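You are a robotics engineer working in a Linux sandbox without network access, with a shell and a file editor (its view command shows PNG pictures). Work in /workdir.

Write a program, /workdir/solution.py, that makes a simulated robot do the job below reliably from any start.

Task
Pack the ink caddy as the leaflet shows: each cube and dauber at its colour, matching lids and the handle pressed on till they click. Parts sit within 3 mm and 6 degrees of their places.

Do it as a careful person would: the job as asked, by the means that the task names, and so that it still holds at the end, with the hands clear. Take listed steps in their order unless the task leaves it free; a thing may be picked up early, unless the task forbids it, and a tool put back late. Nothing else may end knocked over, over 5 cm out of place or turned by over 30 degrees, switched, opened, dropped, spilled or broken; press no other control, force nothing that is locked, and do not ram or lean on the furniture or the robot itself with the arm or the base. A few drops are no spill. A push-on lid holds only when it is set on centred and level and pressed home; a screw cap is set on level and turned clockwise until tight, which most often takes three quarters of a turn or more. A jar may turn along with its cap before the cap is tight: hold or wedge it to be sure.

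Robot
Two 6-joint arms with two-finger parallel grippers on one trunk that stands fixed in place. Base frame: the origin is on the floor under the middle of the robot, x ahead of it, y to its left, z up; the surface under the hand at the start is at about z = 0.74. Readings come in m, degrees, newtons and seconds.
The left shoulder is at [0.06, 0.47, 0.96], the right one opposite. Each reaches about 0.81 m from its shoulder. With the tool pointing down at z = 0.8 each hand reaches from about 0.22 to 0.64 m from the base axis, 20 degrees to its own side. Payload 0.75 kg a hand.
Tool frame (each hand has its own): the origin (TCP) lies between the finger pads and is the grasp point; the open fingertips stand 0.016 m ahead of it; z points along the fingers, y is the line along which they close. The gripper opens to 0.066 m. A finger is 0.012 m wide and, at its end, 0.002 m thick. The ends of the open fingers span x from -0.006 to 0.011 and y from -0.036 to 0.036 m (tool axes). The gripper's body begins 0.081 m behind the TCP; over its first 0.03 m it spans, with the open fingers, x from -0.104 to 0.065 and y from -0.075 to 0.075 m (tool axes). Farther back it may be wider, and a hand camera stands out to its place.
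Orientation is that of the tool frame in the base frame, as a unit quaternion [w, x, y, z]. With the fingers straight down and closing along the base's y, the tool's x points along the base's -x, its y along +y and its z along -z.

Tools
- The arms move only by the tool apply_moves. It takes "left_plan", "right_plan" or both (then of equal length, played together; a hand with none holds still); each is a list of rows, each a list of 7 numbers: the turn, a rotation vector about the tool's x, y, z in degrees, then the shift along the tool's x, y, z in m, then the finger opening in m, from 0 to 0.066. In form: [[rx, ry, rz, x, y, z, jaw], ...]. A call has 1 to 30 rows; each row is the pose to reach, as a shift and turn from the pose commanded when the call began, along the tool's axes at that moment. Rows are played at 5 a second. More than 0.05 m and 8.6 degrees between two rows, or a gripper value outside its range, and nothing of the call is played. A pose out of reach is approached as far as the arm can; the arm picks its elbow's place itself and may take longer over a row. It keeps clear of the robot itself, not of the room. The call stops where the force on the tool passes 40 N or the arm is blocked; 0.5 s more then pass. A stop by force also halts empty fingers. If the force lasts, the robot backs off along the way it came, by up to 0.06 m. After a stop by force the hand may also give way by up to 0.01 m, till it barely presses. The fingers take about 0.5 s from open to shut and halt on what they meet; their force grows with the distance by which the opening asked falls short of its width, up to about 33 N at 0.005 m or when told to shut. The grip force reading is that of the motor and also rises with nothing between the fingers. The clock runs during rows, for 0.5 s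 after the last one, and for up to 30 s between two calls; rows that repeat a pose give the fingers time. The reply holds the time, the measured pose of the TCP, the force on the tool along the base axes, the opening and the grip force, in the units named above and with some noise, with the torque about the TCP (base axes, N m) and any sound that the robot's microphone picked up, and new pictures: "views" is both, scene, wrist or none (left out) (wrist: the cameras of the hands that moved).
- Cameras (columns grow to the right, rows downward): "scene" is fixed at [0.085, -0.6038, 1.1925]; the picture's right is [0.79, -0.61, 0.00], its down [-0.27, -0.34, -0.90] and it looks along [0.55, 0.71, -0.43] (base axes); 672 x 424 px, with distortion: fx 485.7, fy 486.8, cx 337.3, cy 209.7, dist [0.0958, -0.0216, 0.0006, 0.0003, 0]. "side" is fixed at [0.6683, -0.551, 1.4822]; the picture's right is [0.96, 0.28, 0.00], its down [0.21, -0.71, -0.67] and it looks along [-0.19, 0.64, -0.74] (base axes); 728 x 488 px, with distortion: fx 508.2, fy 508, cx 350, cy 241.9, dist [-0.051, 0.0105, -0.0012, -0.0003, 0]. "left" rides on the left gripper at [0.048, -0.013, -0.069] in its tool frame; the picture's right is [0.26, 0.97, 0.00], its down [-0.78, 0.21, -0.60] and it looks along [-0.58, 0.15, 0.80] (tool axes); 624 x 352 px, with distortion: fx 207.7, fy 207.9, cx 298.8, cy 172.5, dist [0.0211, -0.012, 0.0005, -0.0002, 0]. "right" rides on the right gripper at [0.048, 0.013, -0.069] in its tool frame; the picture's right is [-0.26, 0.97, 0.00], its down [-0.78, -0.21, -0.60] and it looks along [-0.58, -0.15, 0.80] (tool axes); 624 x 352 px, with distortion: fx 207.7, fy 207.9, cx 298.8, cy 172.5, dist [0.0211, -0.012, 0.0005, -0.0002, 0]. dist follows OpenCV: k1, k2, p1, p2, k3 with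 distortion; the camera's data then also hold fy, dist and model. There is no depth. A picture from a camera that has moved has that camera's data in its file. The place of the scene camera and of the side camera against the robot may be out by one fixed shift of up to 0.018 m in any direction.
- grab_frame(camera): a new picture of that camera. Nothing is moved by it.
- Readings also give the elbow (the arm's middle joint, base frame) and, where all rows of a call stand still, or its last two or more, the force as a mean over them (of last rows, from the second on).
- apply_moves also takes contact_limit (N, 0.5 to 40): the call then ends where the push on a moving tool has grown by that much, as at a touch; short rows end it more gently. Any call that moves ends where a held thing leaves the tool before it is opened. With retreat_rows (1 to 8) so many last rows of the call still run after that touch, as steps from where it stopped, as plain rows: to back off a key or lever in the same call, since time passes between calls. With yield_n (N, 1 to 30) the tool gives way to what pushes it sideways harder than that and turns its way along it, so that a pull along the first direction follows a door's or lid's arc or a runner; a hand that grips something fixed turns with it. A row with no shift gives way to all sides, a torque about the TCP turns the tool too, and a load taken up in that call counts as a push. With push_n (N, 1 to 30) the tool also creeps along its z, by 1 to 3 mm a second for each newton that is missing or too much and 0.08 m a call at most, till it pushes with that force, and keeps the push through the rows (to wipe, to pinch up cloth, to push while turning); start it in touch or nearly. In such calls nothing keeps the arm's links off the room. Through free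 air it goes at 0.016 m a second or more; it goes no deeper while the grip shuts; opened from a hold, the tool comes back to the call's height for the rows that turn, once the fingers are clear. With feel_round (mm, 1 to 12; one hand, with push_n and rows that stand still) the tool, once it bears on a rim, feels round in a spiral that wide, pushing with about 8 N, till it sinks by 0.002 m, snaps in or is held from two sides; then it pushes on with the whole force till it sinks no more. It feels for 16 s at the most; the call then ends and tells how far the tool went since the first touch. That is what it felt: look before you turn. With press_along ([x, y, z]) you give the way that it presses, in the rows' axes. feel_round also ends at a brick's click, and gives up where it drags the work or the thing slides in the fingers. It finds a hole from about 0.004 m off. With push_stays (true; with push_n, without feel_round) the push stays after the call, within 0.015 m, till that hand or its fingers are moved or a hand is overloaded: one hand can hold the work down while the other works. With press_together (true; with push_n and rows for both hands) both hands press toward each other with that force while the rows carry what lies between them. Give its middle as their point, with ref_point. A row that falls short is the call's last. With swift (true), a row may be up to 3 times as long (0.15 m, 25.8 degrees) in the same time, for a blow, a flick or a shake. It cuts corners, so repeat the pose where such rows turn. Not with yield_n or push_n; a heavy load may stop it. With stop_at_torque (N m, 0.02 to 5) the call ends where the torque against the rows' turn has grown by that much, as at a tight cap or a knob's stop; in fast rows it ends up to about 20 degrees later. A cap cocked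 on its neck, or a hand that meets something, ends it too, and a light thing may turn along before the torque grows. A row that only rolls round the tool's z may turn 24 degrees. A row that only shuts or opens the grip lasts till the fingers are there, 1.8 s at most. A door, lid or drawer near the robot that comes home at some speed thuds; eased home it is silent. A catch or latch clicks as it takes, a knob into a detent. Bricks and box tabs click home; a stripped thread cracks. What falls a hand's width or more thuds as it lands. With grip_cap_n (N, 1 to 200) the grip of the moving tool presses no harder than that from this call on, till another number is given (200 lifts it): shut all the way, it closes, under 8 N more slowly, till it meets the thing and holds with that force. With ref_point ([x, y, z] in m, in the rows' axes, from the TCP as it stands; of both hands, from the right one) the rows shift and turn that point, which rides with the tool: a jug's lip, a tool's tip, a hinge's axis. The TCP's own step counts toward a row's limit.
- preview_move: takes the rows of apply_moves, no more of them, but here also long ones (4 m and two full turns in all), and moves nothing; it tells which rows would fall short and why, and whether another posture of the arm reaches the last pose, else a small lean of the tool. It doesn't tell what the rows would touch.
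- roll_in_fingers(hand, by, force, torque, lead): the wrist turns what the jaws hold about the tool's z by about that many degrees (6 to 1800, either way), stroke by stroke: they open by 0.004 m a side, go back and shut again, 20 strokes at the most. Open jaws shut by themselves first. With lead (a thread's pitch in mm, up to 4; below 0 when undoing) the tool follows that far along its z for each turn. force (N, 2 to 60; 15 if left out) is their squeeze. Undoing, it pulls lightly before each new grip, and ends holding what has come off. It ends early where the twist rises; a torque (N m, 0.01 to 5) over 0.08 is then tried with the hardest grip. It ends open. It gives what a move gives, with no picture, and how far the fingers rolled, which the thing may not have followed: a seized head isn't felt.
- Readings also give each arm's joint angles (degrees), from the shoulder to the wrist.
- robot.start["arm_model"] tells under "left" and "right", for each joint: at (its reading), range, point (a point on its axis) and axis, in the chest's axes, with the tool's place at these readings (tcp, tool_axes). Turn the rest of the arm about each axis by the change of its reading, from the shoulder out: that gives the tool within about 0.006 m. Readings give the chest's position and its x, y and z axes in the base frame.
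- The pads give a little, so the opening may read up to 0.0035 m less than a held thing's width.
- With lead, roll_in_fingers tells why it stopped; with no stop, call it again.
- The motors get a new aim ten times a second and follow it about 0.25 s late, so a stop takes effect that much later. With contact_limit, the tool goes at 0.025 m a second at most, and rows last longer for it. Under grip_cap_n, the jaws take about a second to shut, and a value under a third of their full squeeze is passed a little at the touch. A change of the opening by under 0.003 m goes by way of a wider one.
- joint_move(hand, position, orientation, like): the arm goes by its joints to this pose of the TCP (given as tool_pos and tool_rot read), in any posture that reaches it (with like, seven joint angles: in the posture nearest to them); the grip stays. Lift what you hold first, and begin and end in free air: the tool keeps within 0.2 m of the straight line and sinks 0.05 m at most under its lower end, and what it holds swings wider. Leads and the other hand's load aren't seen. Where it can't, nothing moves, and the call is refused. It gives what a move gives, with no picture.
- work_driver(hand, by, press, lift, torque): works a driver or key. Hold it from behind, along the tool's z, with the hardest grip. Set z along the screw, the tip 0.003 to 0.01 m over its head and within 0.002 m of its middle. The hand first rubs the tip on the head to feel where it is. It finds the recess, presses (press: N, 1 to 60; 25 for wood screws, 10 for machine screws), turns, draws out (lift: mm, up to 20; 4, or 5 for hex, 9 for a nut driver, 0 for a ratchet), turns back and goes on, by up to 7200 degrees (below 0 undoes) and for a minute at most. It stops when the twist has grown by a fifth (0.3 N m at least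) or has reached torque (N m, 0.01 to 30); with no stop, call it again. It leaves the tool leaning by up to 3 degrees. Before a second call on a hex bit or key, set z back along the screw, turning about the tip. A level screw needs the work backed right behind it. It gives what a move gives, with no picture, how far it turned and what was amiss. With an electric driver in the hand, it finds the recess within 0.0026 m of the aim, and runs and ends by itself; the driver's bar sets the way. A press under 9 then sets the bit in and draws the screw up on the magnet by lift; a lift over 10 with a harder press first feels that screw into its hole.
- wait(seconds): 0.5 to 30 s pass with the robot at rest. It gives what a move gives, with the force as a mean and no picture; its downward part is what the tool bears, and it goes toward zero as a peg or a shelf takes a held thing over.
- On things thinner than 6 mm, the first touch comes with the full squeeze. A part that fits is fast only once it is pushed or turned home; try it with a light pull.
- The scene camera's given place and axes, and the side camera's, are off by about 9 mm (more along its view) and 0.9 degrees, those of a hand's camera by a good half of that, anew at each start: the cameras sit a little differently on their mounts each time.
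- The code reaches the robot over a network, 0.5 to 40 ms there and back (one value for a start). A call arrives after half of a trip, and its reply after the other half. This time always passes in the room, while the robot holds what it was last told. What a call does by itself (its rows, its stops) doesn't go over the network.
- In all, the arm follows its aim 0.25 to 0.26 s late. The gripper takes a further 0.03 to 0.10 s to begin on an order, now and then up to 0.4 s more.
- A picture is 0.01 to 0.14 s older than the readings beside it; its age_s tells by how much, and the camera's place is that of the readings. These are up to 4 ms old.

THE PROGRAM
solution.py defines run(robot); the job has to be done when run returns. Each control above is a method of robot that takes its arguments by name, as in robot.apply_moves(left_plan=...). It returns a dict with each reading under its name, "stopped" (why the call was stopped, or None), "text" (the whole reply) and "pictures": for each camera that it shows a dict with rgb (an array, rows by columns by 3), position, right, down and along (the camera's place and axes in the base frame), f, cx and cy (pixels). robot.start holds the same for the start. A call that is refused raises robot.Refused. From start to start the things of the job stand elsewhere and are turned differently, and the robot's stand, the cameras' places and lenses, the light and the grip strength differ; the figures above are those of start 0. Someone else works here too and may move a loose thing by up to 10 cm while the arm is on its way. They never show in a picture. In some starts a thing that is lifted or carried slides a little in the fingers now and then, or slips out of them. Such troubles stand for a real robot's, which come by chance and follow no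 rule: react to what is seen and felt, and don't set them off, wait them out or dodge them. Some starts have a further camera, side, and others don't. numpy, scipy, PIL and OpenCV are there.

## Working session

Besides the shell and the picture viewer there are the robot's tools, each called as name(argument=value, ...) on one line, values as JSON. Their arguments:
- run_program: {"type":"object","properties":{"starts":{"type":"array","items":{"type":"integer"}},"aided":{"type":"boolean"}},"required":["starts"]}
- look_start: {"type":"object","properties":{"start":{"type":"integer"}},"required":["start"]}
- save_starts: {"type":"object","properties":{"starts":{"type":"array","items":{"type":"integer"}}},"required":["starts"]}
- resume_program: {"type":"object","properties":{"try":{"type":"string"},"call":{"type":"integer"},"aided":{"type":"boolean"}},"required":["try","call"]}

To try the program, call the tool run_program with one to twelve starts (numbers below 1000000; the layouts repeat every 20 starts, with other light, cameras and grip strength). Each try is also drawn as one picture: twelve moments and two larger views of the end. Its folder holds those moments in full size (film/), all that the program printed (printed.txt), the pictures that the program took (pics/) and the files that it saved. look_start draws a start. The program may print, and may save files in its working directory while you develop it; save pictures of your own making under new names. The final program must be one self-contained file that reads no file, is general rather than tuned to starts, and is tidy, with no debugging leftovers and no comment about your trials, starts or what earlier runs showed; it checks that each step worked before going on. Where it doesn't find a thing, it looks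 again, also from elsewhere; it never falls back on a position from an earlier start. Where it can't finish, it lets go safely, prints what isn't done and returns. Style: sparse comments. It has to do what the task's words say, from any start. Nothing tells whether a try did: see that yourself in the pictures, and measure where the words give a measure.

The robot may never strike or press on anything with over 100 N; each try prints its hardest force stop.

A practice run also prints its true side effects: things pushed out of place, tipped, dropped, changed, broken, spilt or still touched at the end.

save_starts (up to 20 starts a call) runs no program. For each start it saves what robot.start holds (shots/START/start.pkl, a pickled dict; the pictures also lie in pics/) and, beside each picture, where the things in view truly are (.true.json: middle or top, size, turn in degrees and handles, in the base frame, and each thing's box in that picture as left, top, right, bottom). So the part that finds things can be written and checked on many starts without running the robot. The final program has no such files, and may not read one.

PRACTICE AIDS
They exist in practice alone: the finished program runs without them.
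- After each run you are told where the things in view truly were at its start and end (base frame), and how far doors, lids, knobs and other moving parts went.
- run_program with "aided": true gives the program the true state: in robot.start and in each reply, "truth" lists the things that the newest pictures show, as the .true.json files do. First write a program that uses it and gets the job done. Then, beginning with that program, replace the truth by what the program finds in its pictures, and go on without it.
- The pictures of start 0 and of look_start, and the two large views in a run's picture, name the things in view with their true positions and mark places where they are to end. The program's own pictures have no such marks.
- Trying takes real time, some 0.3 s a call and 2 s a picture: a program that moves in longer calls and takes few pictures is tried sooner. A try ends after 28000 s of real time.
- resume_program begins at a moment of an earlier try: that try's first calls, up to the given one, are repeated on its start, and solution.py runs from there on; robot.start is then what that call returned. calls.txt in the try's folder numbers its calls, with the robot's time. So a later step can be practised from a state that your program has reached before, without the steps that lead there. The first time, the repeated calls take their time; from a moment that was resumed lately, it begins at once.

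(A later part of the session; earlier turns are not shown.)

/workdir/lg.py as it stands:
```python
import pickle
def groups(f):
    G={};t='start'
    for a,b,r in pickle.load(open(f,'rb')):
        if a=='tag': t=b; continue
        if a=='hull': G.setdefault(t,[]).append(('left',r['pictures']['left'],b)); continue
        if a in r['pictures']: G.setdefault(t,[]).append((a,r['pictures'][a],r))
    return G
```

```bash
cd /workdir; ls; wc -l src/*.py; cat mk.sh; cat rec.py; cat exp1.py
```

```text
C7.pkl
c7.pkl
caddyfit.pkl
cal0.pkl
cal7.pkl
dev
dv.py
exp1.py
exp2.py
fitcaddy.py
lg.py
m7.pkl
mk.sh
mont.py
pics
rec.py
runs
shots
show_truth.py
solution.py
src
start0
state1.pkl
t1.py
t10.py
t11.py
t12.py
t13.py
t14.py
t15.py
t16.py
t17.py
t18.py
t19.py
t2.py
t20.py
t21.py
t22.py
t3.py
t4.py
t5.py
t6.py
t7.py
t8.py
t9.py
v
  185 src/a_geometry.py
  139 src/b_vision.py
   70 src/c_caddy.py
   52 src/d_hand.py
   55 src/e_calibration.py
  128 src/f_parts.py
  105 src/g_arm.py
  734 total
#!/bin/bash
cd /workdir; cat src/[a-g]_*.py rec.py "$@" > solution.py
# ---------------------------------------------------------------- development only
import pickle, time
np.set_printoptions(precision=2, suppress=True, linewidth=170)


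class Recorder:
    def __init__(self, robot):
        self.robot, self.start, self.Refused, self.calls = robot, robot.start, robot.Refused, 0
        self.file = open("calls.pkl", "wb")
        pickle.dump(("start", {}, robot.start), self.file)

    def __getattr__(self, name):
        if name.startswith("__"):

        def call(**options):
            self.calls += 1
            try:
                reply = getattr(self.robot, name)(**options)
            except self.Refused as refusal:
                pickle.dump((name, options, str(refusal)), self.file)
                raise
            pickle.dump((name, options, reply), self.file)
            self.file.flush()
            return reply
        return call


def show(T):
    return f"{T[:3, 3] * 1e3} {deg(turn_of(T[:3, :3]))}"


def extra(reply):
    return [line for line in reply["text"].split("\n") if not line.startswith(("left", "right", "chest", "t:"))]


def locate(view, part, guess, sigma, grid=(-6, 0, 6), others=()):
    fits = [fit_pose([view], part.edges, moved(guess, np.array([a, b, 0]) * MM), sigma, others=others) for a in grid for b in grid]
    return max(fits, key=lambda f: f.count)


def truth(robot, name):
    t = [t for t in robot.start["truth"] if t["name"] == name][0]
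    return flat(t["centre"][0], t["centre"][1], rad(t["yaw"]), t["foot_top_z"][0])


def go(arm, T):
    arm.swing(arm.joints_for(T))
    print(arm.hand, 'go', arm.reply["t"], T[:3, 3], 'miss', (arm.pose - T)[:3, 3] * 1e3, deg(arm.q - arm.joints_for(T)), arm.reaches(T))


def line(arm, T, **k):
    s = arm.slide(T, **k)
    print(arm.hand, 'line', arm.reply["t"], T[:3, 3], 'miss', (arm.pose - T)[:3, 3] * 1e3, deg(arm.q - arm.joints_for(T)), arm.reply[arm.hand + '_contact_force'], arm.reaches(T), s)


def settle(arm, T):
    for i in range(4):
        miss = (T - arm.pose)[:3, 3]
        if norm(miss[:2]) < .0003: break
        line(arm, T)


def sight(arm, cal, guess, new=False):
    v = arm.look()
    f = Fit(None) if guess is None else fit_pose([v], caddy_edges, guess, spread(3, 10), (10, 8, 6, 4, 3, 2, 2))
    if f.share < .7:
        f = seek_caddy(v)
        if guess is not None and abs(wrap(yaw_of(f.pose) - yaw_of(guess))) > 1.5:
            f = fit_pose([v], caddy_edges, f.pose @ frame(rz(np.pi)), spread(4, 15), (2, 2))
    print('caddy', show(f.pose), f.share, f.count)
    if f.share < .7: return guess
    if new: cal.add_place(f.pose)
    return cal.add_sighting(v, f)


def prepare(robot):
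    cal = Calibration()
    L, R = Arm(robot, "left", cal), Arm(robot, "right", cal)
    for a in (L, R):
        cal.add_fingers(a.hand, fit_fingers(View(robot.start["pictures"][a.hand], a.hand, a.q, a.opening), a.hand))
    go(R, pointing((.44, -.02, .93), 30, 5)); caddy = sight(R, cal, None, True)
    go(R, pointing((.46, -.02, .86), 50, 15)); caddy = sight(R, cal, caddy)
    go(R, pointing((.33, -.4, .98)))
    go(L, pointing((.46, .1, .93), -30, 5)); caddy = sight(L, cal, caddy)
    go(L, pointing((.5, .08, .86), -50, 15)); caddy = sight(L, cal, caddy)
    p = min((apply(caddy, hole(s)) for s in SLOTS if s[0] == 0), key=lambda p: p[0])
    L.grip(0)
    T = pointing(p, -30, 20) @ shift(*-TIP)
    go(L, moved(T, .03 * Z)); caddy = sight(L, cal, caddy)
    line(L, moved(T, .003 * Z))
    L.press(8)
    print('floor', apply(inv(caddy) @ L.pose, TIP) * 1e3, extra(L.reply), L.reply['t'])
    line(L, moved(L.pose, np.array([.345 - caddy[0, 3], .02 - caddy[1, 3], 0])), step=.012, push_n=8, press_along=L.downward())
    print(extra(L.reply), L.reply['t'])
    line(L, moved(L.pose, np.array([0, 0, .06])))
    L.grip(OPEN)
    go(L, pointing((.38, .04, .9))); caddy = sight(L, cal, None, True)
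    go(L, pointing((.38, .05, .83), -60, 10)); caddy = sight(L, cal, caddy)
    go(L, pointing((.33, .4, .98)))
    go(R, pointing((.38, .0, .87))); caddy = sight(R, cal, caddy)
    go(R, pointing((.38, -.0, .83), 60, 10)); caddy = sight(R, cal, caddy)
    go(R, pointing((.33, -.4, .98)))
    return cal, L, R, caddy


def run(robot):
    robot = Recorder(robot)
    cal, L, R, caddy = prepare(robot)
    pickle.dump((cal.__dict__, L.ahead, R.ahead, caddy, robot.start["truth"]), open("/workdir/state1.pkl", "wb"))
    print('calls', robot.calls)
```

```bash
cd /workdir; cat src/a_geometry.py src/b_vision.py src/c_caddy.py
```

```text
"""Packs the ink caddy in the leaflet's order: cubes, lids, daubers, handle.

The caddy is drawn into reach of both arms. All poses come from fitting the edges of
simple models to the wrist pictures; the caddy also serves to calibrate the arms.
"""
import itertools

import cv2
import numpy as np
from scipy.optimize import least_squares, linear_sum_assignment
from scipy.spatial.transform import Rotation

rad, deg, norm = np.radians, np.degrees, np.linalg.norm
MM = 0.001
X, Y, Z = np.eye(3)
TABLE = 0.74


# ---------------------------------------------------------------- geometry

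def frame(R=np.eye(3), p=(0, 0, 0)):
    T = np.eye(4)
    T[:3, :3], T[:3, 3] = R, p
    return T


def shift(x=0, y=0, z=0):
    return frame(p=(x, y, z))


def inv(T):
    return frame(T[:3, :3].T, -T[:3, :3].T @ T[:3, 3])


def apply(T, points):
    return np.asarray(points) @ T[:3, :3].T + T[:3, 3]


def moved(T, step):
    return frame(T[:3, :3], T[:3, 3] + step)


def rx(a):
    c, s = np.cos(a), np.sin(a)
    return np.array([[1, 0, 0], [0, c, -s], [0, s, c]])


def ry(a):
    c, s = np.cos(a), np.sin(a)
    return np.array([[c, 0, s], [0, 1, 0], [-s, 0, c]])


def rz(a):
    c, s = np.cos(a), np.sin(a)
    return np.array([[c, -s, 0], [s, c, 0], [0, 0, 1]])


def turn(vector):
    return cv2.Rodrigues(np.asarray(vector, float))[0]


def turn_of(R):
    return Rotation.from_matrix(R).as_rotvec()


def twist(x):
    return frame(turn(x[:3]), x[3:6])


def twist_of(T):
    return np.r_[turn_of(T[:3, :3]), T[:3, 3]]


def flat(x, y, yaw=0.0, z=TABLE):
    return frame(rz(yaw), (x, y, z))


def yaw_of(T):
    return np.arctan2(T[1, 0], T[0, 0])


def unit(v):
    v = np.asarray(v, float)
    return v / (norm(v, axis=-1, keepdims=True) + 1e-12)


def wrap(angle, period=2 * np.pi):
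    return (angle + period / 2) % period - period / 2


def spread(degrees, millimetres):
    """Standard deviations of a twist."""
    return np.r_[rad(np.broadcast_to(degrees, 3)), MM * np.broadcast_to(millimetres, 3)]


def pointing(position, heading=0.0, lean=0.0):
    """Tool pose with the fingers down, leaning by so many degrees toward the heading."""
    return frame(rz(rad(heading)) @ ry(np.pi - rad(lean)), position)


class Box:
    def __init__(self, pose, half):
        self.pose, self.half = pose, np.asarray(half, float)

    def placed(self, T):
        return Box(T @ self.pose, self.half)

    def distance(self, points):
        d = abs((points - self.pose[:3, 3]) @ self.pose[:3, :3]) - self.half
        return norm(np.maximum(d, 0), axis=-1) + np.minimum(d.max(-1), 0)

    def hides(self, points, eye, margin=0.0):
        local = inv(self.pose)
        start = apply(local, points)
        way = apply(local, eye) - start
        way[abs(way) < 1e-9] = 1e-9
        a, b = (-self.half - margin - start) / way, (self.half + margin - start) / way
        enter, leave = np.minimum(a, b).max(1), np.maximum(a, b).min(1)
        return (enter < leave) & (leave > 0) & (enter < 1)


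def block(half_x, half_y, bottom, top, x=0.0, y=0.0):
    """An upright box, given in millimetres."""
    return Box(shift(x * MM, y * MM, (bottom + top) / 2 * MM), np.array([half_x, half_y, (top - bottom) / 2]) * MM)


# ---------------------------------------------------------------- kinematics

SIDE = {"left": 1, "right": -1}
UPPER_ARM, BEND, FOREARM, HAND = np.hypot(0.0596, 0.3), np.arctan2(0.0596, 0.3), 0.3, 0.1997
LOWEST, HIGHEST = rad([-170, -60, 23, -120, 9, -168]), rad([170, 68.5, 150, 120, 120, 168])


def shoulder(hand):
    return np.array([0.06, 0.47 * SIDE[hand], 0.96])


def forward(hand, q):
    s = -SIDE[hand]
    waist = rz(s * q[0])
    forearm = waist @ ry(q[1] + q[2])
    R = forearm @ rz(s * q[3]) @ ry(q[4]) @ rz(s * q[5])
    upper = waist @ ry(q[1] + BEND)[:, 2] * UPPER_ARM
    return frame(R, shoulder(hand) + upper + forearm[:, 2] * FOREARM + R[:, 2] * HAND)


def inverse(hand, T):
    """Joint angles for a tool pose; beyond reach, those of the stretched arm."""
    s = -SIDE[hand]
    wrist = T[:3, 3] - T[:3, 2] * HAND - shoulder(hand)
    c = np.clip((wrist @ wrist - UPPER_ARM ** 2 - FOREARM ** 2) / (2 * UPPER_ARM * FOREARM), -1, 1)
    bend, waist = np.arccos(c), np.arctan2(wrist[1], wrist[0])
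    upper = np.arctan2(np.hypot(*wrist[:2]), wrist[2]) - np.arctan2(FOREARM * np.sin(bend), UPPER_ARM + FOREARM * c)
    M = (rz(waist) @ ry(upper + bend)).T @ T[:3, :3]
    return np.array([s * waist, upper - BEND, bend + BEND, s * np.arctan2(M[1, 2], M[0, 2]),
                     np.arccos(np.clip(M[2, 2], -1, 1)), s * np.arctan2(M[2, 1], -M[2, 0])])


def jacobian(hand, q):
    """Twist of the tool, in its own frame, for each joint."""
    back = inv(forward(hand, q))
    return np.array([twist_of(back @ forward(hand, q + step)) for step in np.eye(6) * 1e-6]).T / 1e-6


def joints_read(hand, reply):
    """Joint angles from both the joints' and the tool's readings."""
    q = rad(reply[f"{hand}_joint angles"])[[0, 1, 3, 4, 5, 6]]
    w, x, y, z = reply[f"{hand}_tool_rot"]
    read = frame(Rotation.from_quat([x, y, z, w]).as_matrix(), reply[f"{hand}_tool_pos"])
    J = jacobian(hand, q) / spread(0.06, 0.1)[:, None]
    miss = twist_of(inv(forward(hand, q)) @ read) / spread(0.06, 0.1)
    return q + np.linalg.solve(J.T @ J + np.eye(6) / rad(0.045) ** 2, J.T @ miss)


def within_limits(q):
    return bool(((q >= LOWEST) & (q <= HIGHEST)).all())


def nominal_mount(hand):
    s = SIDE[hand]
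    along = unit([-0.5756, 0.1522 * s, 0.8034])
    right = unit(np.cross(along, Z)) * np.sign(np.cross(along, Z)[1])
    return frame(np.c_[right, np.cross(along, right), along], (0.048, -0.013 * s, -0.069))


# ---------------------------------------------------------------- pictures and edge fitting

DARK = -np.ones(3) / np.sqrt(3)


def sample(image, pixels):
    grid = np.asarray(pixels, np.float32)
    values = cv2.remap(image, grid.reshape(len(grid), -1, 2), None, cv2.INTER_LINEAR)
    return values.reshape(*grid.shape[:-1], *image.shape[2:])


class View:
    """A wrist picture, with the joint angles and the opening at which it was taken."""

    def __init__(self, picture, hand, q, opening):
        self.hand, self.q, self.opening = hand, q, opening
        self.rgb = cv2.GaussianBlur(np.asarray(picture["rgb"], np.float32), (0, 0), 0.6)
        self.focal = np.array([picture["f"], picture.get("fy", picture["f"])])
        self.middle = np.array([picture["cx"], picture["cy"]])
        self.lens = np.array(picture.get("dist", np.zeros(5)), float)
        self.free = np.zeros(self.rgb.shape[:2], np.float32)
        self.free[2:-2, 2:-2] = 1
        self.pose = self.tool = None

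    def pixels(self, points):
        """Projects points given in the camera's frame."""
        depth = np.maximum(points[..., 2], MM)
        x, y = points[..., 0] / depth, points[..., 1] / depth
        k1, k2, p1, p2, k3 = self.lens
        r = np.minimum(x * x + y * y, 3.6)
        gain = 1 + r * (k1 + r * (k2 + r * k3))
        x, y = x * gain + 2 * p1 * x * y + p2 * (r + 2 * x * x), y * gain + p1 * (r + 2 * y * y) + 2 * p2 * x * y
        return np.stack([x, y], -1) * self.focal + self.middle

    def project(self, points):
        return self.pixels(apply(inv(self.pose), points))

    def on_plane(self, pixels, height):
        pixels = np.asarray(pixels, float)
        rays = np.concatenate([(pixels - self.middle) / self.focal, np.ones_like(pixels[..., :1])], -1)
        for _ in range(5):
            rays[..., :2] -= (self.pixels(rays) - pixels) / self.focal
        rays = rays @ self.pose[:3, :3].T
        return self.pose[:3, 3] + rays * ((height - self.pose[2, 3]) / np.minimum(rays[..., 2:], -0.02))

    def shows(self, points):
        return sample(self.free, self.project(np.atleast_2d(points))) > 0.99


def edge_rows(points, along, inward, contrast):
    """Edge samples: place, direction, the way to the inner side, and the colour step going in."""
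    return np.concatenate(np.broadcast_arrays(*map(np.atleast_2d, (points, along, inward, contrast))), 1).astype(float)


def line_edge(a, b, inward, contrast, count):
    a, b = np.asarray(a, float), np.asarray(b, float)
    return edge_rows(a + (b - a) * ((np.arange(count) + 0.8) / (count + 0.6))[:, None], unit(b - a), inward, contrast)


def circle_edge(centre, radius, contrast, count=16):
    a = np.arange(count) * 2 * np.pi / count
    out = np.c_[np.cos(a), np.sin(a), 0 * a]
    return edge_rows(centre + radius * out, np.cross(Z, out), -out, contrast)


def square_edges(centre, half_x, half_y, contrast, count):
    corners = centre + np.array([[1, 1, 0], [-1, 1, 0], [-1, -1, 0], [1, -1, 0]]) * [half_x, half_y, 0]
    return np.vstack([line_edge(a, b, unit(centre - (a + b) / 2), contrast, count)
                      for a, b in zip(corners, np.roll(corners, -1, 0))])


def match_edges(view, T, edges, reach):
    """Seeks each edge across its line. Gives which are in view, their normals, the place found and its strength."""
    points = apply(T, edges[:, :3])
    at = view.pixels(points)
    along = view.pixels(points + 1e-4 * edges[:, 3:6] @ T[:3, :3].T) - at
    inward = view.pixels(points + 1e-4 * edges[:, 6:9] @ T[:3, :3].T) - at
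    normal = unit(along[:, ::-1] * [-1, 1])
    normal *= np.where((normal * inward).sum(1) < 0, -1, 1)[:, None]
    steps = np.arange(-reach - 1, reach + 1.1, 0.5)
    track = at[:, None] + normal[:, None] * steps[:, None]
    level = (sample(view.rgb, track) * edges[:, None, 9:]).sum(2)
    free = sample(view.free, track) > 0.99
    slope = level[:, 2:] - level[:, :-2]
    before, here, after = slope[:, :-2], slope[:, 1:-1], slope[:, 2:]
    peaks = (here >= before) & (here >= after) & (here > 2.5) & free[:, :-4] & free[:, 4:]
    merit = peaks * np.sqrt(np.maximum(here, 0)) * np.exp(-0.5 * (steps[2:-2] / (0.7 * reach)) ** 2)
    pick = np.arange(len(edges)), merit.argmax(1)
    a, b, c = before[pick], here[pick], after[pick]
    offset = steps[2:-2][pick[1]] + 0.25 * (a - c) / np.minimum(a - 2 * b + c, -1e-6)
    seen = free[:, len(steps) // 2] & (points[:, 2] > 0.015)
    return seen, normal, at + normal * offset[:, None], np.where(peaks[pick] & seen, b, 0)


class Fit:
    """A fitted pose, with the share and number of the model's visible edge samples that lie on real edges."""

    def __init__(self, pose, share=0.0, count=0.0, information=None):
        self.pose, self.share, self.count, self.information = pose, share, count, information


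def fit_pose(views, model, pose, sigma, reaches=(6, 4, 3, 2, 2), others=(), prior=None):
    """Refines a pose on the views. The model gives its edge samples for an eye in its own frame."""
    prior = inv(pose if prior is None else prior)
    fit = Fit(pose)
    for reach in reaches:
        rows, misses, strengths, visible = [], [], [], 0
        for view in views:
            eye = view.pose[:3, 3]
            edges = model(apply(inv(pose), eye))
            for box in others:
                edges = edges[~box.hides(apply(pose, edges[:, :3]), eye, MM)]
            if not len(edges):
                continue
            T = inv(view.pose) @ pose
            seen, normal, found, strength = match_edges(view, T, edges, reach)
            visible += seen.sum()
            use = strength > 0
            points, normal = edges[use, :3], normal[use]
            local = apply(T, points)
            at = view.pixels(local)
            by_shift = np.stack([((view.pixels(local + 1e-5 * T[:3, k]) - at) * normal).sum(1) for k in range(3)], 1) / 1e-5
            rows.append(np.c_[np.cross(points, by_shift), by_shift])
            misses.append(((found[use] - at) * normal).sum(1))
            strengths.append(np.minimum(strength[use] / 10, 1))
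        if sum(map(len, misses)) < 8:
            return Fit(pose)
        J, miss, strength = np.vstack(rows), np.concatenate(misses), np.concatenate(strengths)
        off, step = twist_of(prior @ pose), np.zeros(6)
        for scale in np.array([0.5, 0.3, 0.2, 0.2]) * reach:
            weight = strength / (1 + ((miss - J @ step) / scale) ** 2) ** 2 / (0.4 * reach) ** 2
            information = J.T @ (J * weight[:, None])
            step = np.linalg.solve(information + np.diag(sigma ** -2.0), J.T @ (weight * miss) - off / sigma ** 2)
        pose = pose @ twist(step)
        count = (strength * np.exp(-0.5 * ((miss - J @ step) / 0.7) ** 2)).sum()
        fit = Fit(pose, count / max(visible, 1), count, information)
    return fit


# ---------------------------------------------------------------- the caddy

PITCH, DECK, SPINE, POCKET_FLOOR = 56 * MM, 20 * MM, 32 * MM, 14 * MM
SLOTS = [(column, row) for row in (1, -1) for column in (-1, 0, 1)]
CADDY_BOXES = [block(100, 82, 0, 20), block(98, 29, 20, 32)]


def pocket(slot, height=POCKET_FLOOR):
    return np.array([slot[0] * PITCH, slot[1] * 51 * MM, height])


def colour_bar(slot):
    return np.array([slot[0] * PITCH, slot[1] * 74.5 * MM, DECK])


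def hole(slot, height=SPINE):
    return np.array([slot[0] * PITCH, slot[1] * 15 * MM, height])


def caddy_marks():
    rows = []
    for slot in SLOTS:
        rows += [square_edges(pocket(slot, DECK), 17.1 * MM, 17.1 * MM, DARK, 5), circle_edge(hole(slot), 11.3 * MM, DARK)]
        for s in (-1, 1):
            middle = colour_bar(slot) + s * 3.5 * MM * Y
            rows += [line_edge(middle - 13 * MM * X, middle + 13 * MM * X, -s * Y, DARK, 4),
                     edge_rows(colour_bar(slot) + s * 14.9 * MM * X, Y, -s * X, DARK)]
    for s in (-1, 1):
        rows += [square_edges(np.array([s * 87 * MM, 0, SPINE]), 5.25 * MM, 7.25 * MM, DARK, 2),
                 line_edge((-0.09, s * 0.08, DECK), (0.09, s * 0.08, DECK), s * Y, DARK, 14)]
        rows += [line_edge((s * 0.098, t * 0.035, DECK), (s * 0.098, t * 0.075, DECK), s * X, DARK, 4) for t in (-1, 1)]
    return np.vstack(rows)


CADDY_MARKS = caddy_marks()


def caddy_edges(eye):
    behind = CADDY_BOXES[1].hides(CADDY_MARKS[:, :3], eye, 1.5 * MM)
    return CADDY_MARKS[~behind | (CADDY_MARKS[:, 2] > DECK + MM)]


def band_pass(image, valid):
    def blur(sigma):
        return cv2.GaussianBlur(image * valid, (0, 0), sigma) / (cv2.GaussianBlur(valid, (0, 0), sigma) + 1e-3)
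    return np.tanh(3 * (blur(0.8) - blur(5))) * valid


def seek_caddy(view):
    """Finds the caddy anywhere in a view by matching its pattern in a picture of the table from above."""
    cell = 3 * MM
    x, y = np.meshgrid(np.arange(0.12, 0.82, cell), np.arange(-0.36, 0.42, cell))
    pixels = view.project(np.stack([x, y, 0 * x + TABLE + 0.024], -1))
    image = band_pass(np.log(sample(view.rgb.min(2), pixels) + 12), (sample(view.free, pixels) > 0.99).astype(np.float32))
    a, b = np.meshgrid(*[np.arange(-46, 47) * cell] * 2)
    guesses = []
    for yaw in rad(np.arange(0, 180, 5)):
        u, v = abs(a * np.cos(yaw) + b * np.sin(yaw)), abs(b * np.cos(yaw) - a * np.sin(yaw))
        across = np.minimum(u, abs(u - PITCH))
        dark = (across < 0.017) & (abs(v - 0.051) < 0.017) | (np.hypot(across, v - 0.015) < 0.011)
        dark |= (across < 0.015) & (abs(v - 0.0745) < 0.0035)
        pattern = np.where((u > 0.098) | (v > 0.08), -0.6, -1.0 * dark).astype(np.float32)
        score = cv2.filter2D(image, -1, band_pass(pattern, np.ones_like(pattern)), borderType=cv2.BORDER_CONSTANT)
        best = np.unravel_index(score.argmax(), score.shape)
        guesses.append((score[best], flat(x[best], y[best], yaw)))
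    guesses.sort(key=lambda guess: -guess[0])
    fits = [fit_pose([view], caddy_edges, pose, spread(4, 15), (8, 6, 5, 4, 3, 2, 2)) for _, pose in guesses[:4]]
    return max(fits, key=lambda fit: fit.count)
```

```bash
cd /workdir; cat src/d_hand.py src/e_calibration.py src/f_parts.py
```

```text
# ---------------------------------------------------------------- the gripper

OPEN = 0.066
TIP = np.array([3.5, 0, 16]) * MM
WEDGE = np.array([[-1.5, 0, 16], [8.5, 0, 16], [8.5, 1.8, 16], [-1.5, 1.8, 16], [-27, 7.2, -55], [19, 7, -50],
                  [19.5, 26.5, -39], [-27, 25, -55]]) * MM
KNUCKLE = np.array([[22.5 + 7.6 * np.cos(a), y, -52.3 + 7.6 * np.sin(a)]
                    for a in rad(range(0, 360, 20)) for y in (6.8, 24.5)]) * MM
ROOT = np.array([[x, y, z] for x, z in ((23, -50), (23, -76), (-25, -58), (-10, -76)) for y in (6.8, 24.5)]) * MM


def on_finger(points, side, opening):
    return (np.asarray(points) + Y * opening / 2) * [1, side, 1]


def finger_edges(opening):
    rows = []
    for side in (1, -1):
        far, near, outer, far_root, near_root = on_finger(np.r_[WEDGE[:3], [[-0.0234, 0.00615, -0.045],
                                                                           [0.01664, 0.0203, -0.025]]], side, opening)
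        rows += [line_edge(far, far_root, [1, side, 0], DARK, 24), line_edge(outer, near_root, [-1, -side, 0], DARK, 14),
                 line_edge(far + MM * X, near - MM * X, -Z, DARK, 3)]
    return np.vstack(rows)


def paint(view, points, margin):
    """Takes the outline of points, given in the camera's frame, out of the usable picture."""
    corners = np.clip(points[:, :2] / np.maximum(points[:, 2:], MM) * view.focal + view.middle, -5000, 5000)
    hull = cv2.convexHull(corners.round().astype(np.int32))
    cv2.fillConvexPoly(view.free, hull, 0)
    cv2.polylines(view.free, [hull], True, 0, 2 * margin + 1)


def hide_fingers(view, mount):
    for side in (1, -1):
        for piece, margin in ((WEDGE, 2), (KNUCKLE, 4), (ROOT, 6)):
            paint(view, apply(inv(mount), on_finger(piece, side, view.opening)), margin)


def fit_fingers(view, hand):
    """The tool's pose in the camera's frame, from the outline of the empty fingers."""
    edges, nominal = finger_edges(view.opening), inv(nominal_mount(hand))
    view.pose = np.eye(4)
    best = Fit(nominal)
    for step in sorted(itertools.product((0, -8 * MM, 8 * MM), repeat=3), key=norm):
        fit = fit_pose([view], lambda eye: edges, nominal @ shift(*step), spread(0.6, 5), (16, 12, 8, 5, 3, 2, 2), prior=nominal)
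        best = max(best, fit, key=lambda f: f.share)
        if best.share > 0.88:
            break
    return best


# ---------------------------------------------------------------- calibration

def whitening(fit, floor):
    covariance = np.linalg.inv(fit.information + np.diag(spread(10, 50) ** -2.0)) + np.diag(floor ** 2)
    return np.linalg.cholesky(np.linalg.inv(covariance)).T


class Calibration:
    """Joint offsets and camera mounts of both arms, from sightings of the fingers and of the caddy."""

    def __init__(self):
        self.offsets = {hand: np.zeros(6) for hand in SIDE}
        self.mounts = {hand: nominal_mount(hand) for hand in SIDE}
        self.fingers, self.sightings, self.places = {}, [], []

    def tool(self, hand, q):
        return forward(hand, q + self.offsets[hand])

    def place(self, view):
        view.tool = self.tool(view.hand, view.q)
        view.pose = view.tool @ self.mounts[view.hand]

    def add_fingers(self, hand, fit):
        self.fingers[hand] = fit.pose, whitening(fit, spread(0.15, 0.2))
        self.mounts[hand] = inv(fit.pose)

    def add_place(self, pose):
        """Begins a series of sightings of the caddy at a new place."""
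        self.places.append(np.array([pose[0, 3], pose[1, 3], yaw_of(pose)]))

    def add_sighting(self, view, fit):
        self.sightings.append((view.hand, view.q, inv(view.pose) @ fit.pose, whitening(fit, spread(0.12, 0.4)), len(self.places) - 1))
        return self.solve()

    def solve(self):
        """Fits all sightings and gives the caddy's latest pose."""
        def take(x):
            for hand, (offsets, change) in zip(SIDE, x[:24].reshape(2, 2, 6)):
                self.offsets[hand] = offsets
                self.mounts[hand] = twist(change) @ inv(self.fingers[hand][0])
            self.places = list(x[24:].reshape(-1, 3))

        def errors(x):
            take(x)
            rows = [weight @ twist_of(inv(self.tool(hand, q) @ self.mounts[hand] @ seen) @ flat(*self.places[place]))
                    for hand, q, seen, weight, place in self.sightings]
            for hand, (offsets, change) in zip(SIDE, x[:24].reshape(2, 2, 6)):
                rows += [offsets / rad([1.5, 0.8, 0.8, 3, 2, 3]), self.fingers[hand][1] @ change]
            return np.concatenate(rows)

        start = np.concatenate([np.r_[self.offsets[hand], np.zeros(6)] for hand in SIDE] + self.places)
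        take(least_squares(errors, start, loss="soft_l1", f_scale=2, x_scale=0.01, ftol=1e-4).x)
        return flat(*self.places[-1])


# ---------------------------------------------------------------- the parts

def chroma(rgb):
    rgb = np.asarray(rgb, float)
    return rgb - rgb.mean(-1, keepdims=True)


PALETTE = {"red": (190, 45, 55), "orange": (220, 120, 45), "yellow": (220, 190, 45),
           "green": (70, 145, 65), "blue": (55, 120, 200), "purple": (120, 65, 170)}
TINT = {colour: unit(chroma(rgb)) for colour, rgb in PALETTE.items()}
WOOD, WALNUT = unit(chroma((200, 160, 115))), unit((-0.2, -0.7, -0.7))
FACES = np.array([X, Y, -X, -Y])


def stack_edges(eye, levels, contrast, corner=0.0):
    """Outline of a convex stack of squares, each given by its half width and height in millimetres."""
    half, z = np.array(levels).T * MM
    sides = [(FACES @ eye - half[i]) * (z[i + 1] - z[i]) + (eye[2] - z[i]) * (half[i] - half[i + 1]) > 0
             for i in range(len(z) - 1)]
    front = np.array([np.full(4, eye[2] < z[0]), *sides, np.full(4, eye[2] > z[-1])])
    rows = []
    for k, i in itertools.product(range(4), range(len(z))):
        out, along = FACES[k], FACES[(k + 1) % 4]
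        if front[i, k] != front[i + 1, k]:
            middle, end = out * half[i] + z[i] * Z, along * (half[i] - corner)
            rows.append(line_edge(middle - end, middle + end, unit(z.mean() * Z - middle), contrast, 7))
        if i and front[i, k] != front[i, (k + 1) % 4]:
            a, b = [(out + along) * (half[j] - corner) + z[j] * Z for j in (i - 1, i)]
            aside = unit(np.cross(Z, eye - a))
            aside *= np.sign(aside @ a)
            rows.append(line_edge(a + aside * corner, b + aside * corner, -aside, contrast, int(1 + (b - a)[2] / 0.0045)))
    return np.vstack(rows)


def box_edges(eye, box, contrast, counts):
    """Outline of an upright box, with so many samples on its edges along x, y and z."""
    centre, half, axes = box.pose[:3, 3], box.half, np.eye(3)
    rows = [np.zeros((0, 12))]
    for k, s, t in itertools.product(range(3), (1, -1), (1, -1)):
        i, j = (k + 1) % 3, (k + 2) % 3
        if counts[k] and (s * (eye - centre)[i] > half[i]) != (t * (eye - centre)[j] > half[j]):
            out, end = s * half[i] * axes[i] + t * half[j] * axes[j], half[k] * axes[k]
            rows.append(line_edge(centre + out - end, centre + out + end, -unit(out), contrast, counts[k]))
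    return np.vstack(rows)


def rod_edges(eye, radius, heights, contrast):
    toward, swing = np.arctan2(eye[1], eye[0]), np.arccos(min(radius / np.hypot(*eye[:2]), 1))
    outs = [np.array([np.cos(a), np.sin(a), 0]) for a in (toward - swing, toward + swing)]
    return np.vstack([edge_rows(out * radius + np.outer(heights, Z), Z, -out, contrast) for out in outs])


def arc_edges(eye, radius, height, inward, contrast, angles=(-50, -25, 0, 25, 50)):
    a = np.arctan2(eye[1], eye[0]) + rad(angles)
    out = np.c_[np.cos(a), np.sin(a), 0 * a]
    return edge_rows(out * radius + height * Z, np.cross(Z, out), inward, contrast)


def dome_edges(eye, radius, bottom, top, contrast):
    size = np.array([radius, radius, top - bottom])
    sight = (eye - bottom * Z) / size
    way, distance = unit(sight), norm(sight)
    across, a = unit(np.cross(way, Z)), rad(np.arange(0, 181, 18))[:, None]
    ball = way / distance + np.sqrt(max(1 - distance ** -2, 0)) * (np.cos(a) * across + np.sin(a) * np.cross(across, way))
    points, normals = ball * size + bottom * Z, unit(ball / size)
    return edge_rows(points, unit(np.cross(normals, eye - points)), -normals, contrast)


class Part:
    """A thing to pack. Its frame has z up from the middle of its foot."""

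    def __init__(self, colour=None):
        self.colour, self.pose = colour, None
        self.tint = TINT.get(colour)

    def __str__(self):
        return " ".join(filter(None, (self.colour, type(self).__name__.lower())))


class Cube(Part):
    width, height = 33 * MM, 20 * MM
    boxes = [block(16.5, 16.5, 0, 13.2), block(14, 14, 13.2, 20)]

    def edges(self, eye):
        body = stack_edges(eye, [(16.4, 0), (16.5, 13.2)], DARK)
        pad = stack_edges(eye, [(14.05, 13.2), (14.05, 16.4), (12.1, 19.7)], self.tint)
        return np.vstack([body[~block(14, 14, 13.2, 17).hides(body[:, :3], eye, 1.5 * MM)],
                          pad[~block(16, 16, 0, 12.5).hides(pad[:, :3], eye)]])


class Lid(Part):
    width, height = 33 * MM, 10.6 * MM
    boxes = [block(16.5, 16.5, 0, 10.6)]

    def edges(self, eye):
        outline = stack_edges(eye, [(16.4, 0), (16.4, 10.6)], self.tint, 2.3 * MM)
        if eye[2] < self.height + 0.15 * norm(eye):
            return outline
        return np.vstack([outline, circle_edge(self.height * Z, 10 * MM, unit(-self.tint - 0.7 * DARK))])


class Dauber(Part):
    width, height = 16 * MM, 48 * MM
    boxes = [block(7.5, 7.5, 0, 48)]

    def edges(self, eye):
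        paint = unit(self.tint - 0.6 * WOOD)
        rows = [rod_edges(eye, 8 * MM, np.arange(3, 28, 3.5) * MM, WOOD), rod_edges(eye, 8 * MM, np.array([31, 34]) * MM, self.tint),
                dome_edges(eye, 7.7 * MM, 41 * MM, 48 * MM, self.tint), arc_edges(eye, 8 * MM, 29 * MM, Z, paint),
                arc_edges(eye, 8 * MM * np.sign(eye[2]), 0, Z, WOOD)]
        return np.vstack(rows)


class Handle(Part):
    width, height = 14 * MM, 90 * MM
    boxes = [block(91.5, 6.6, 72.6, 89.8), block(4.7, 6.8, 0, 72.6, 87), block(4.7, 6.8, 0, 72.6, -87)]

    def edges(self, eye):
        rows = []
        for box, counts in zip(self.boxes, [(30, 3, 3), (0, 0, 14), (0, 0, 14)]):
            edges = box_edges(eye, box, WALNUT, counts)
            for other in self.boxes:
                if other is not box:
                    edges = edges[~other.hides(edges[:, :3], eye, 1.5 * MM)]
            rows.append(edges)
        return np.vstack(rows)
```

```bash
cd /workdir; cat src/g_arm.py dv.py mont.py
```

```text
# ---------------------------------------------------------------- arm control

def lead(q, sense):
    """How far past these angles the joints are told to go, against weight and friction, when moving in this sense."""
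    lower = np.sin(q[1] + q[2])
    weight = -np.array([0, 1.17 * np.sin(q[1] + BEND) + 0.78 * lower, 0.41 * lower, 0, 0, 0])
    return rad(weight + sense * np.array([0.14, 0.38 - 0.56 * weight[1], 0.42, 0.18, 0.2, 0.15]))


def eased(count):
    s = np.arange(1, count + 1) / count
    return s * s * (3 - 2 * s)


def between(A, B, share):
    return frame(A[:3, :3] @ turn(share * turn_of(A[:3, :3].T @ B[:3, :3])), A[:3, 3] + share * (B - A)[:3, 3])


class Arm:
    """One arm, driven in calibrated coordinates. Each joint is told to go past its aim by its friction's slack."""

    def __init__(self, robot, hand, calibration):
        self.robot, self.hand, self.calibration = robot, hand, calibration
        self.jaw, self.load = OPEN, None
        self.read(robot.start)
        self.ahead = lead(self.q, 0)

    def read(self, reply):
        self.q = joints_read(self.hand, reply)
        self.reply, self.opening = reply, reply[f"{self.hand}_width"]

    @property
    def pose(self):
        return self.calibration.tool(self.hand, self.q)

    def joints_for(self, T):
        q = inverse(self.hand, T) - self.calibration.offsets[self.hand]
        q[5] = wrap(q[5])
        return q

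    def reaches(self, T):
        return within_limits(self.joints_for(T))

    def send(self, rows, **options):
        self.read(self.robot.apply_moves(**{f"{self.hand}_plan": np.array(rows, float).tolist()}, views="none", **options))
        return self.reply["stopped"]

    def play(self, path, **options):
        """Follows a path of joint angles; gives the reason if it was stopped."""
        while len(path):
            last, ahead, aims = self.q, self.ahead, [forward(self.hand, self.q + self.ahead)]
            for q in path[:28]:
                going = abs(q - last) > rad(0.05)
                ahead, last = np.where(going, lead(q, np.sign(q - last)), ahead), np.where(going, q, last)
                aims.append(forward(self.hand, q + ahead))
            steps = [twist_of(inv(aims[0]) @ aim) for aim in aims[1:] + aims[-1:]]
            stopped = self.send([[*deg(step[:3]), *step[3:], self.jaw] for step in steps], **options)
            self.ahead, path = ahead, path[28:]
            if stopped:
                self.ahead = lead(self.q, 0) if "row's line" in stopped else np.zeros(6)
                return stopped
        return None

    def slide(self, T, step=0.02, **options):
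        """Moves the tool along a straight line, by at most this much a row."""
        start = self.pose
        change = twist_of(inv(start) @ T)
        count = int(1.5 * max(norm(change[3:]) / step, norm(change[:3]) / rad(5))) + 1
        return self.play([self.joints_for(between(start, T, s)) for s in eased(count)], **options)

    def swing(self, q):
        """Moves the joints evenly to these angles."""
        poses = [forward(self.hand, self.q + s * (q - self.q)) for s in np.linspace(0, 1, 9)]
        steps = np.array([twist_of(inv(a) @ b) for a, b in zip(poses, poses[1:])])
        count = int(12 * max(norm(steps[:, 3:], axis=1).max() / 0.032, norm(steps[:, :3], axis=1).max() / rad(7))) + 2
        return self.play([self.q + s * (q - self.q) for s in eased(count)])

    def settle(self, T, within=0.3 * MM):
        """Corrects the tool's place across the vertical until it is that close."""
        for _ in range(4):
            miss = (T - self.pose)[:3, 3]
            if norm(miss[:2]) < within and abs(miss[2]) < 4 * within:
                break
            self.slide(T)

    def downward(self):
        return (-self.pose[2, :3]).tolist()

    def press(self, force, rows=8, **options):
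        """Pushes straight down with this force."""
        self.send([[0, 0, 0, 0, 0, 0, self.jaw]] * rows, push_n=force, press_along=self.downward(), **options)
        self.ahead = lead(self.q, np.array([0, 1, 1, 0, 0, 0]))

    def grip(self, opening):
        self.jaw = opening
        self.send([[0, 0, 0, 0, 0, 0, opening]] * 2)

    def look(self):
        picture = self.robot.grab_frame(camera=self.hand)["pictures"][self.hand]
        view = View(picture, self.hand, self.q, self.opening)
        self.calibration.place(view)
        hide_fingers(view, self.calibration.mounts[self.hand])
        return view


import glob,pickle,time,sys,json
exec(''.join(open(f).read() for f in sorted(glob.glob('/workdir/src/*.py'))))
from mont import mont
from lg import groups
np.set_printoptions(precision=2,suppress=True,linewidth=170)
def toolpose(r,h):
    w,x,y,z=r[h+'_tool_rot']; return frame(Rotation.from_quat([x,y,z,w]).as_matrix(),r[h+'_tool_pos'])
def mkview(h,pic,r):
    T=toolpose(r,h); v=View(pic,h,inverse(h,T),r[h+'_width']); v.tool=T; v.pose=T@nominal_mount(h); v.hand=h; return v
def darkmask(v):
    d=(v.rgb.max(2)<62).astype(np.uint8); d=cv2.morphologyEx(d,cv2.MORPH_OPEN,np.ones((5,5)))
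    n,l=cv2.connectedComponents(d); m=np.isin(l,[k for k in np.unique(l[-3:]) if k]); v.free*=1-cv2.dilate(m.astype(np.uint8),np.ones((7,7)))
def draw(v,items,scale=2,crop=None,gamma=1):
    im=cv2.resize((255*(np.clip(v.rgb,0,255)/255)**gamma).astype(np.uint8)[:,:,::-1],None,fx=scale,fy=scale,interpolation=cv2.INTER_CUBIC)
    for model,T in items:
        e=model(apply(inv(T),v.pose[:3,3]))
        if not len(e): continue
        seen,n,found,st=match_edges(v,inv(v.pose)@T,e,2); at=v.project(apply(T,e[:,:3]))
        for p,s,f,k in zip(at,seen,found,st):
            c=(255,0,255) if not s else (0,255,0) if k>0 and norm(f-p)<.8 else (0,0,255)
            if abs(p).max()<2000: cv2.circle(im,tuple((((p+.5)*scale-.5)*16).astype(int)),16,c,-1,cv2.LINE_AA,4)
    if crop is not None: im=im[max(0,int(crop[0]*scale)):int(crop[1]*scale),max(0,int(crop[2]*scale)):int(crop[3]*scale)]
    return im.copy()
def calibrate(fingers,groups_,verbose=True):
    C=Calibration()
    for g in fingers: C.add_fingers(g[0],fit_fingers(mkview(*g),g[0]))
    for grp in groups_:
      cad=None
      for g in grp:
        v=mkview(*g); C.place(v); hide_fingers(v,C.mounts[v.hand]); t=time.time()
        f=Fit(None) if cad is None else fit_pose([v],caddy_edges,cad,spread(3,10),(10,8,6,4,3,2,2))
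        if f.share<.7:
            f=seek_caddy(v)
            if cad is not None and abs(wrap(yaw_of(f.pose)-yaw_of(cad)))>1.5: f=fit_pose([v],caddy_edges,f.pose@frame(rz(np.pi)),spread(4,15),(2,2))
        if f.share<.7 or f.count<50: print('skip',f.share); continue
        if cad is None: C.add_place(f.pose)
        else:
            if verbose: print(v.hand,'pred err',twist_of(inv(cad)@f.pose)*[57,57,57,1e3,1e3,1e3],round(f.share,2),round(f.count),end=' ')
        cad=C.add_sighting(v,f)
        if verbose: print(cad[:2,3]*1e3,deg(C.offsets[v.hand]),round(time.time()-t,2))
    return C,cad
import cv2,numpy as np,sys,os
def mont(files,out,cols=2,scale=1.0):
    ims=[]
    for f in files:
        im=cv2.imread(f) if isinstance(f,str) else f
        im=cv2.resize(im,None,fx=scale,fy=scale,interpolation=cv2.INTER_CUBIC if scale>1 else cv2.INTER_AREA)
        if isinstance(f,str): cv2.putText(im,os.path.basename(f)[:-4],(5,15),0,.5,(0,255,255),1)
        ims.append(im)
    H=max(i.shape[0] for i in ims); W=max(i.shape[1] for i in ims)
    ims=[np.pad(i,((0,H-i.shape[0]),(0,W-i.shape[1]),(0,0))) for i in ims]
    while len(ims)%cols: ims.append(ims[0]*0)
    cv2.imwrite(out,np.vstack([np.hstack(ims[i:i+cols]) for i in range(0,len(ims),cols)]))
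if __name__=='__main__': mont(sys.argv[4:],sys.argv[1],int(sys.argv[2]),float(sys.argv[3]))
```

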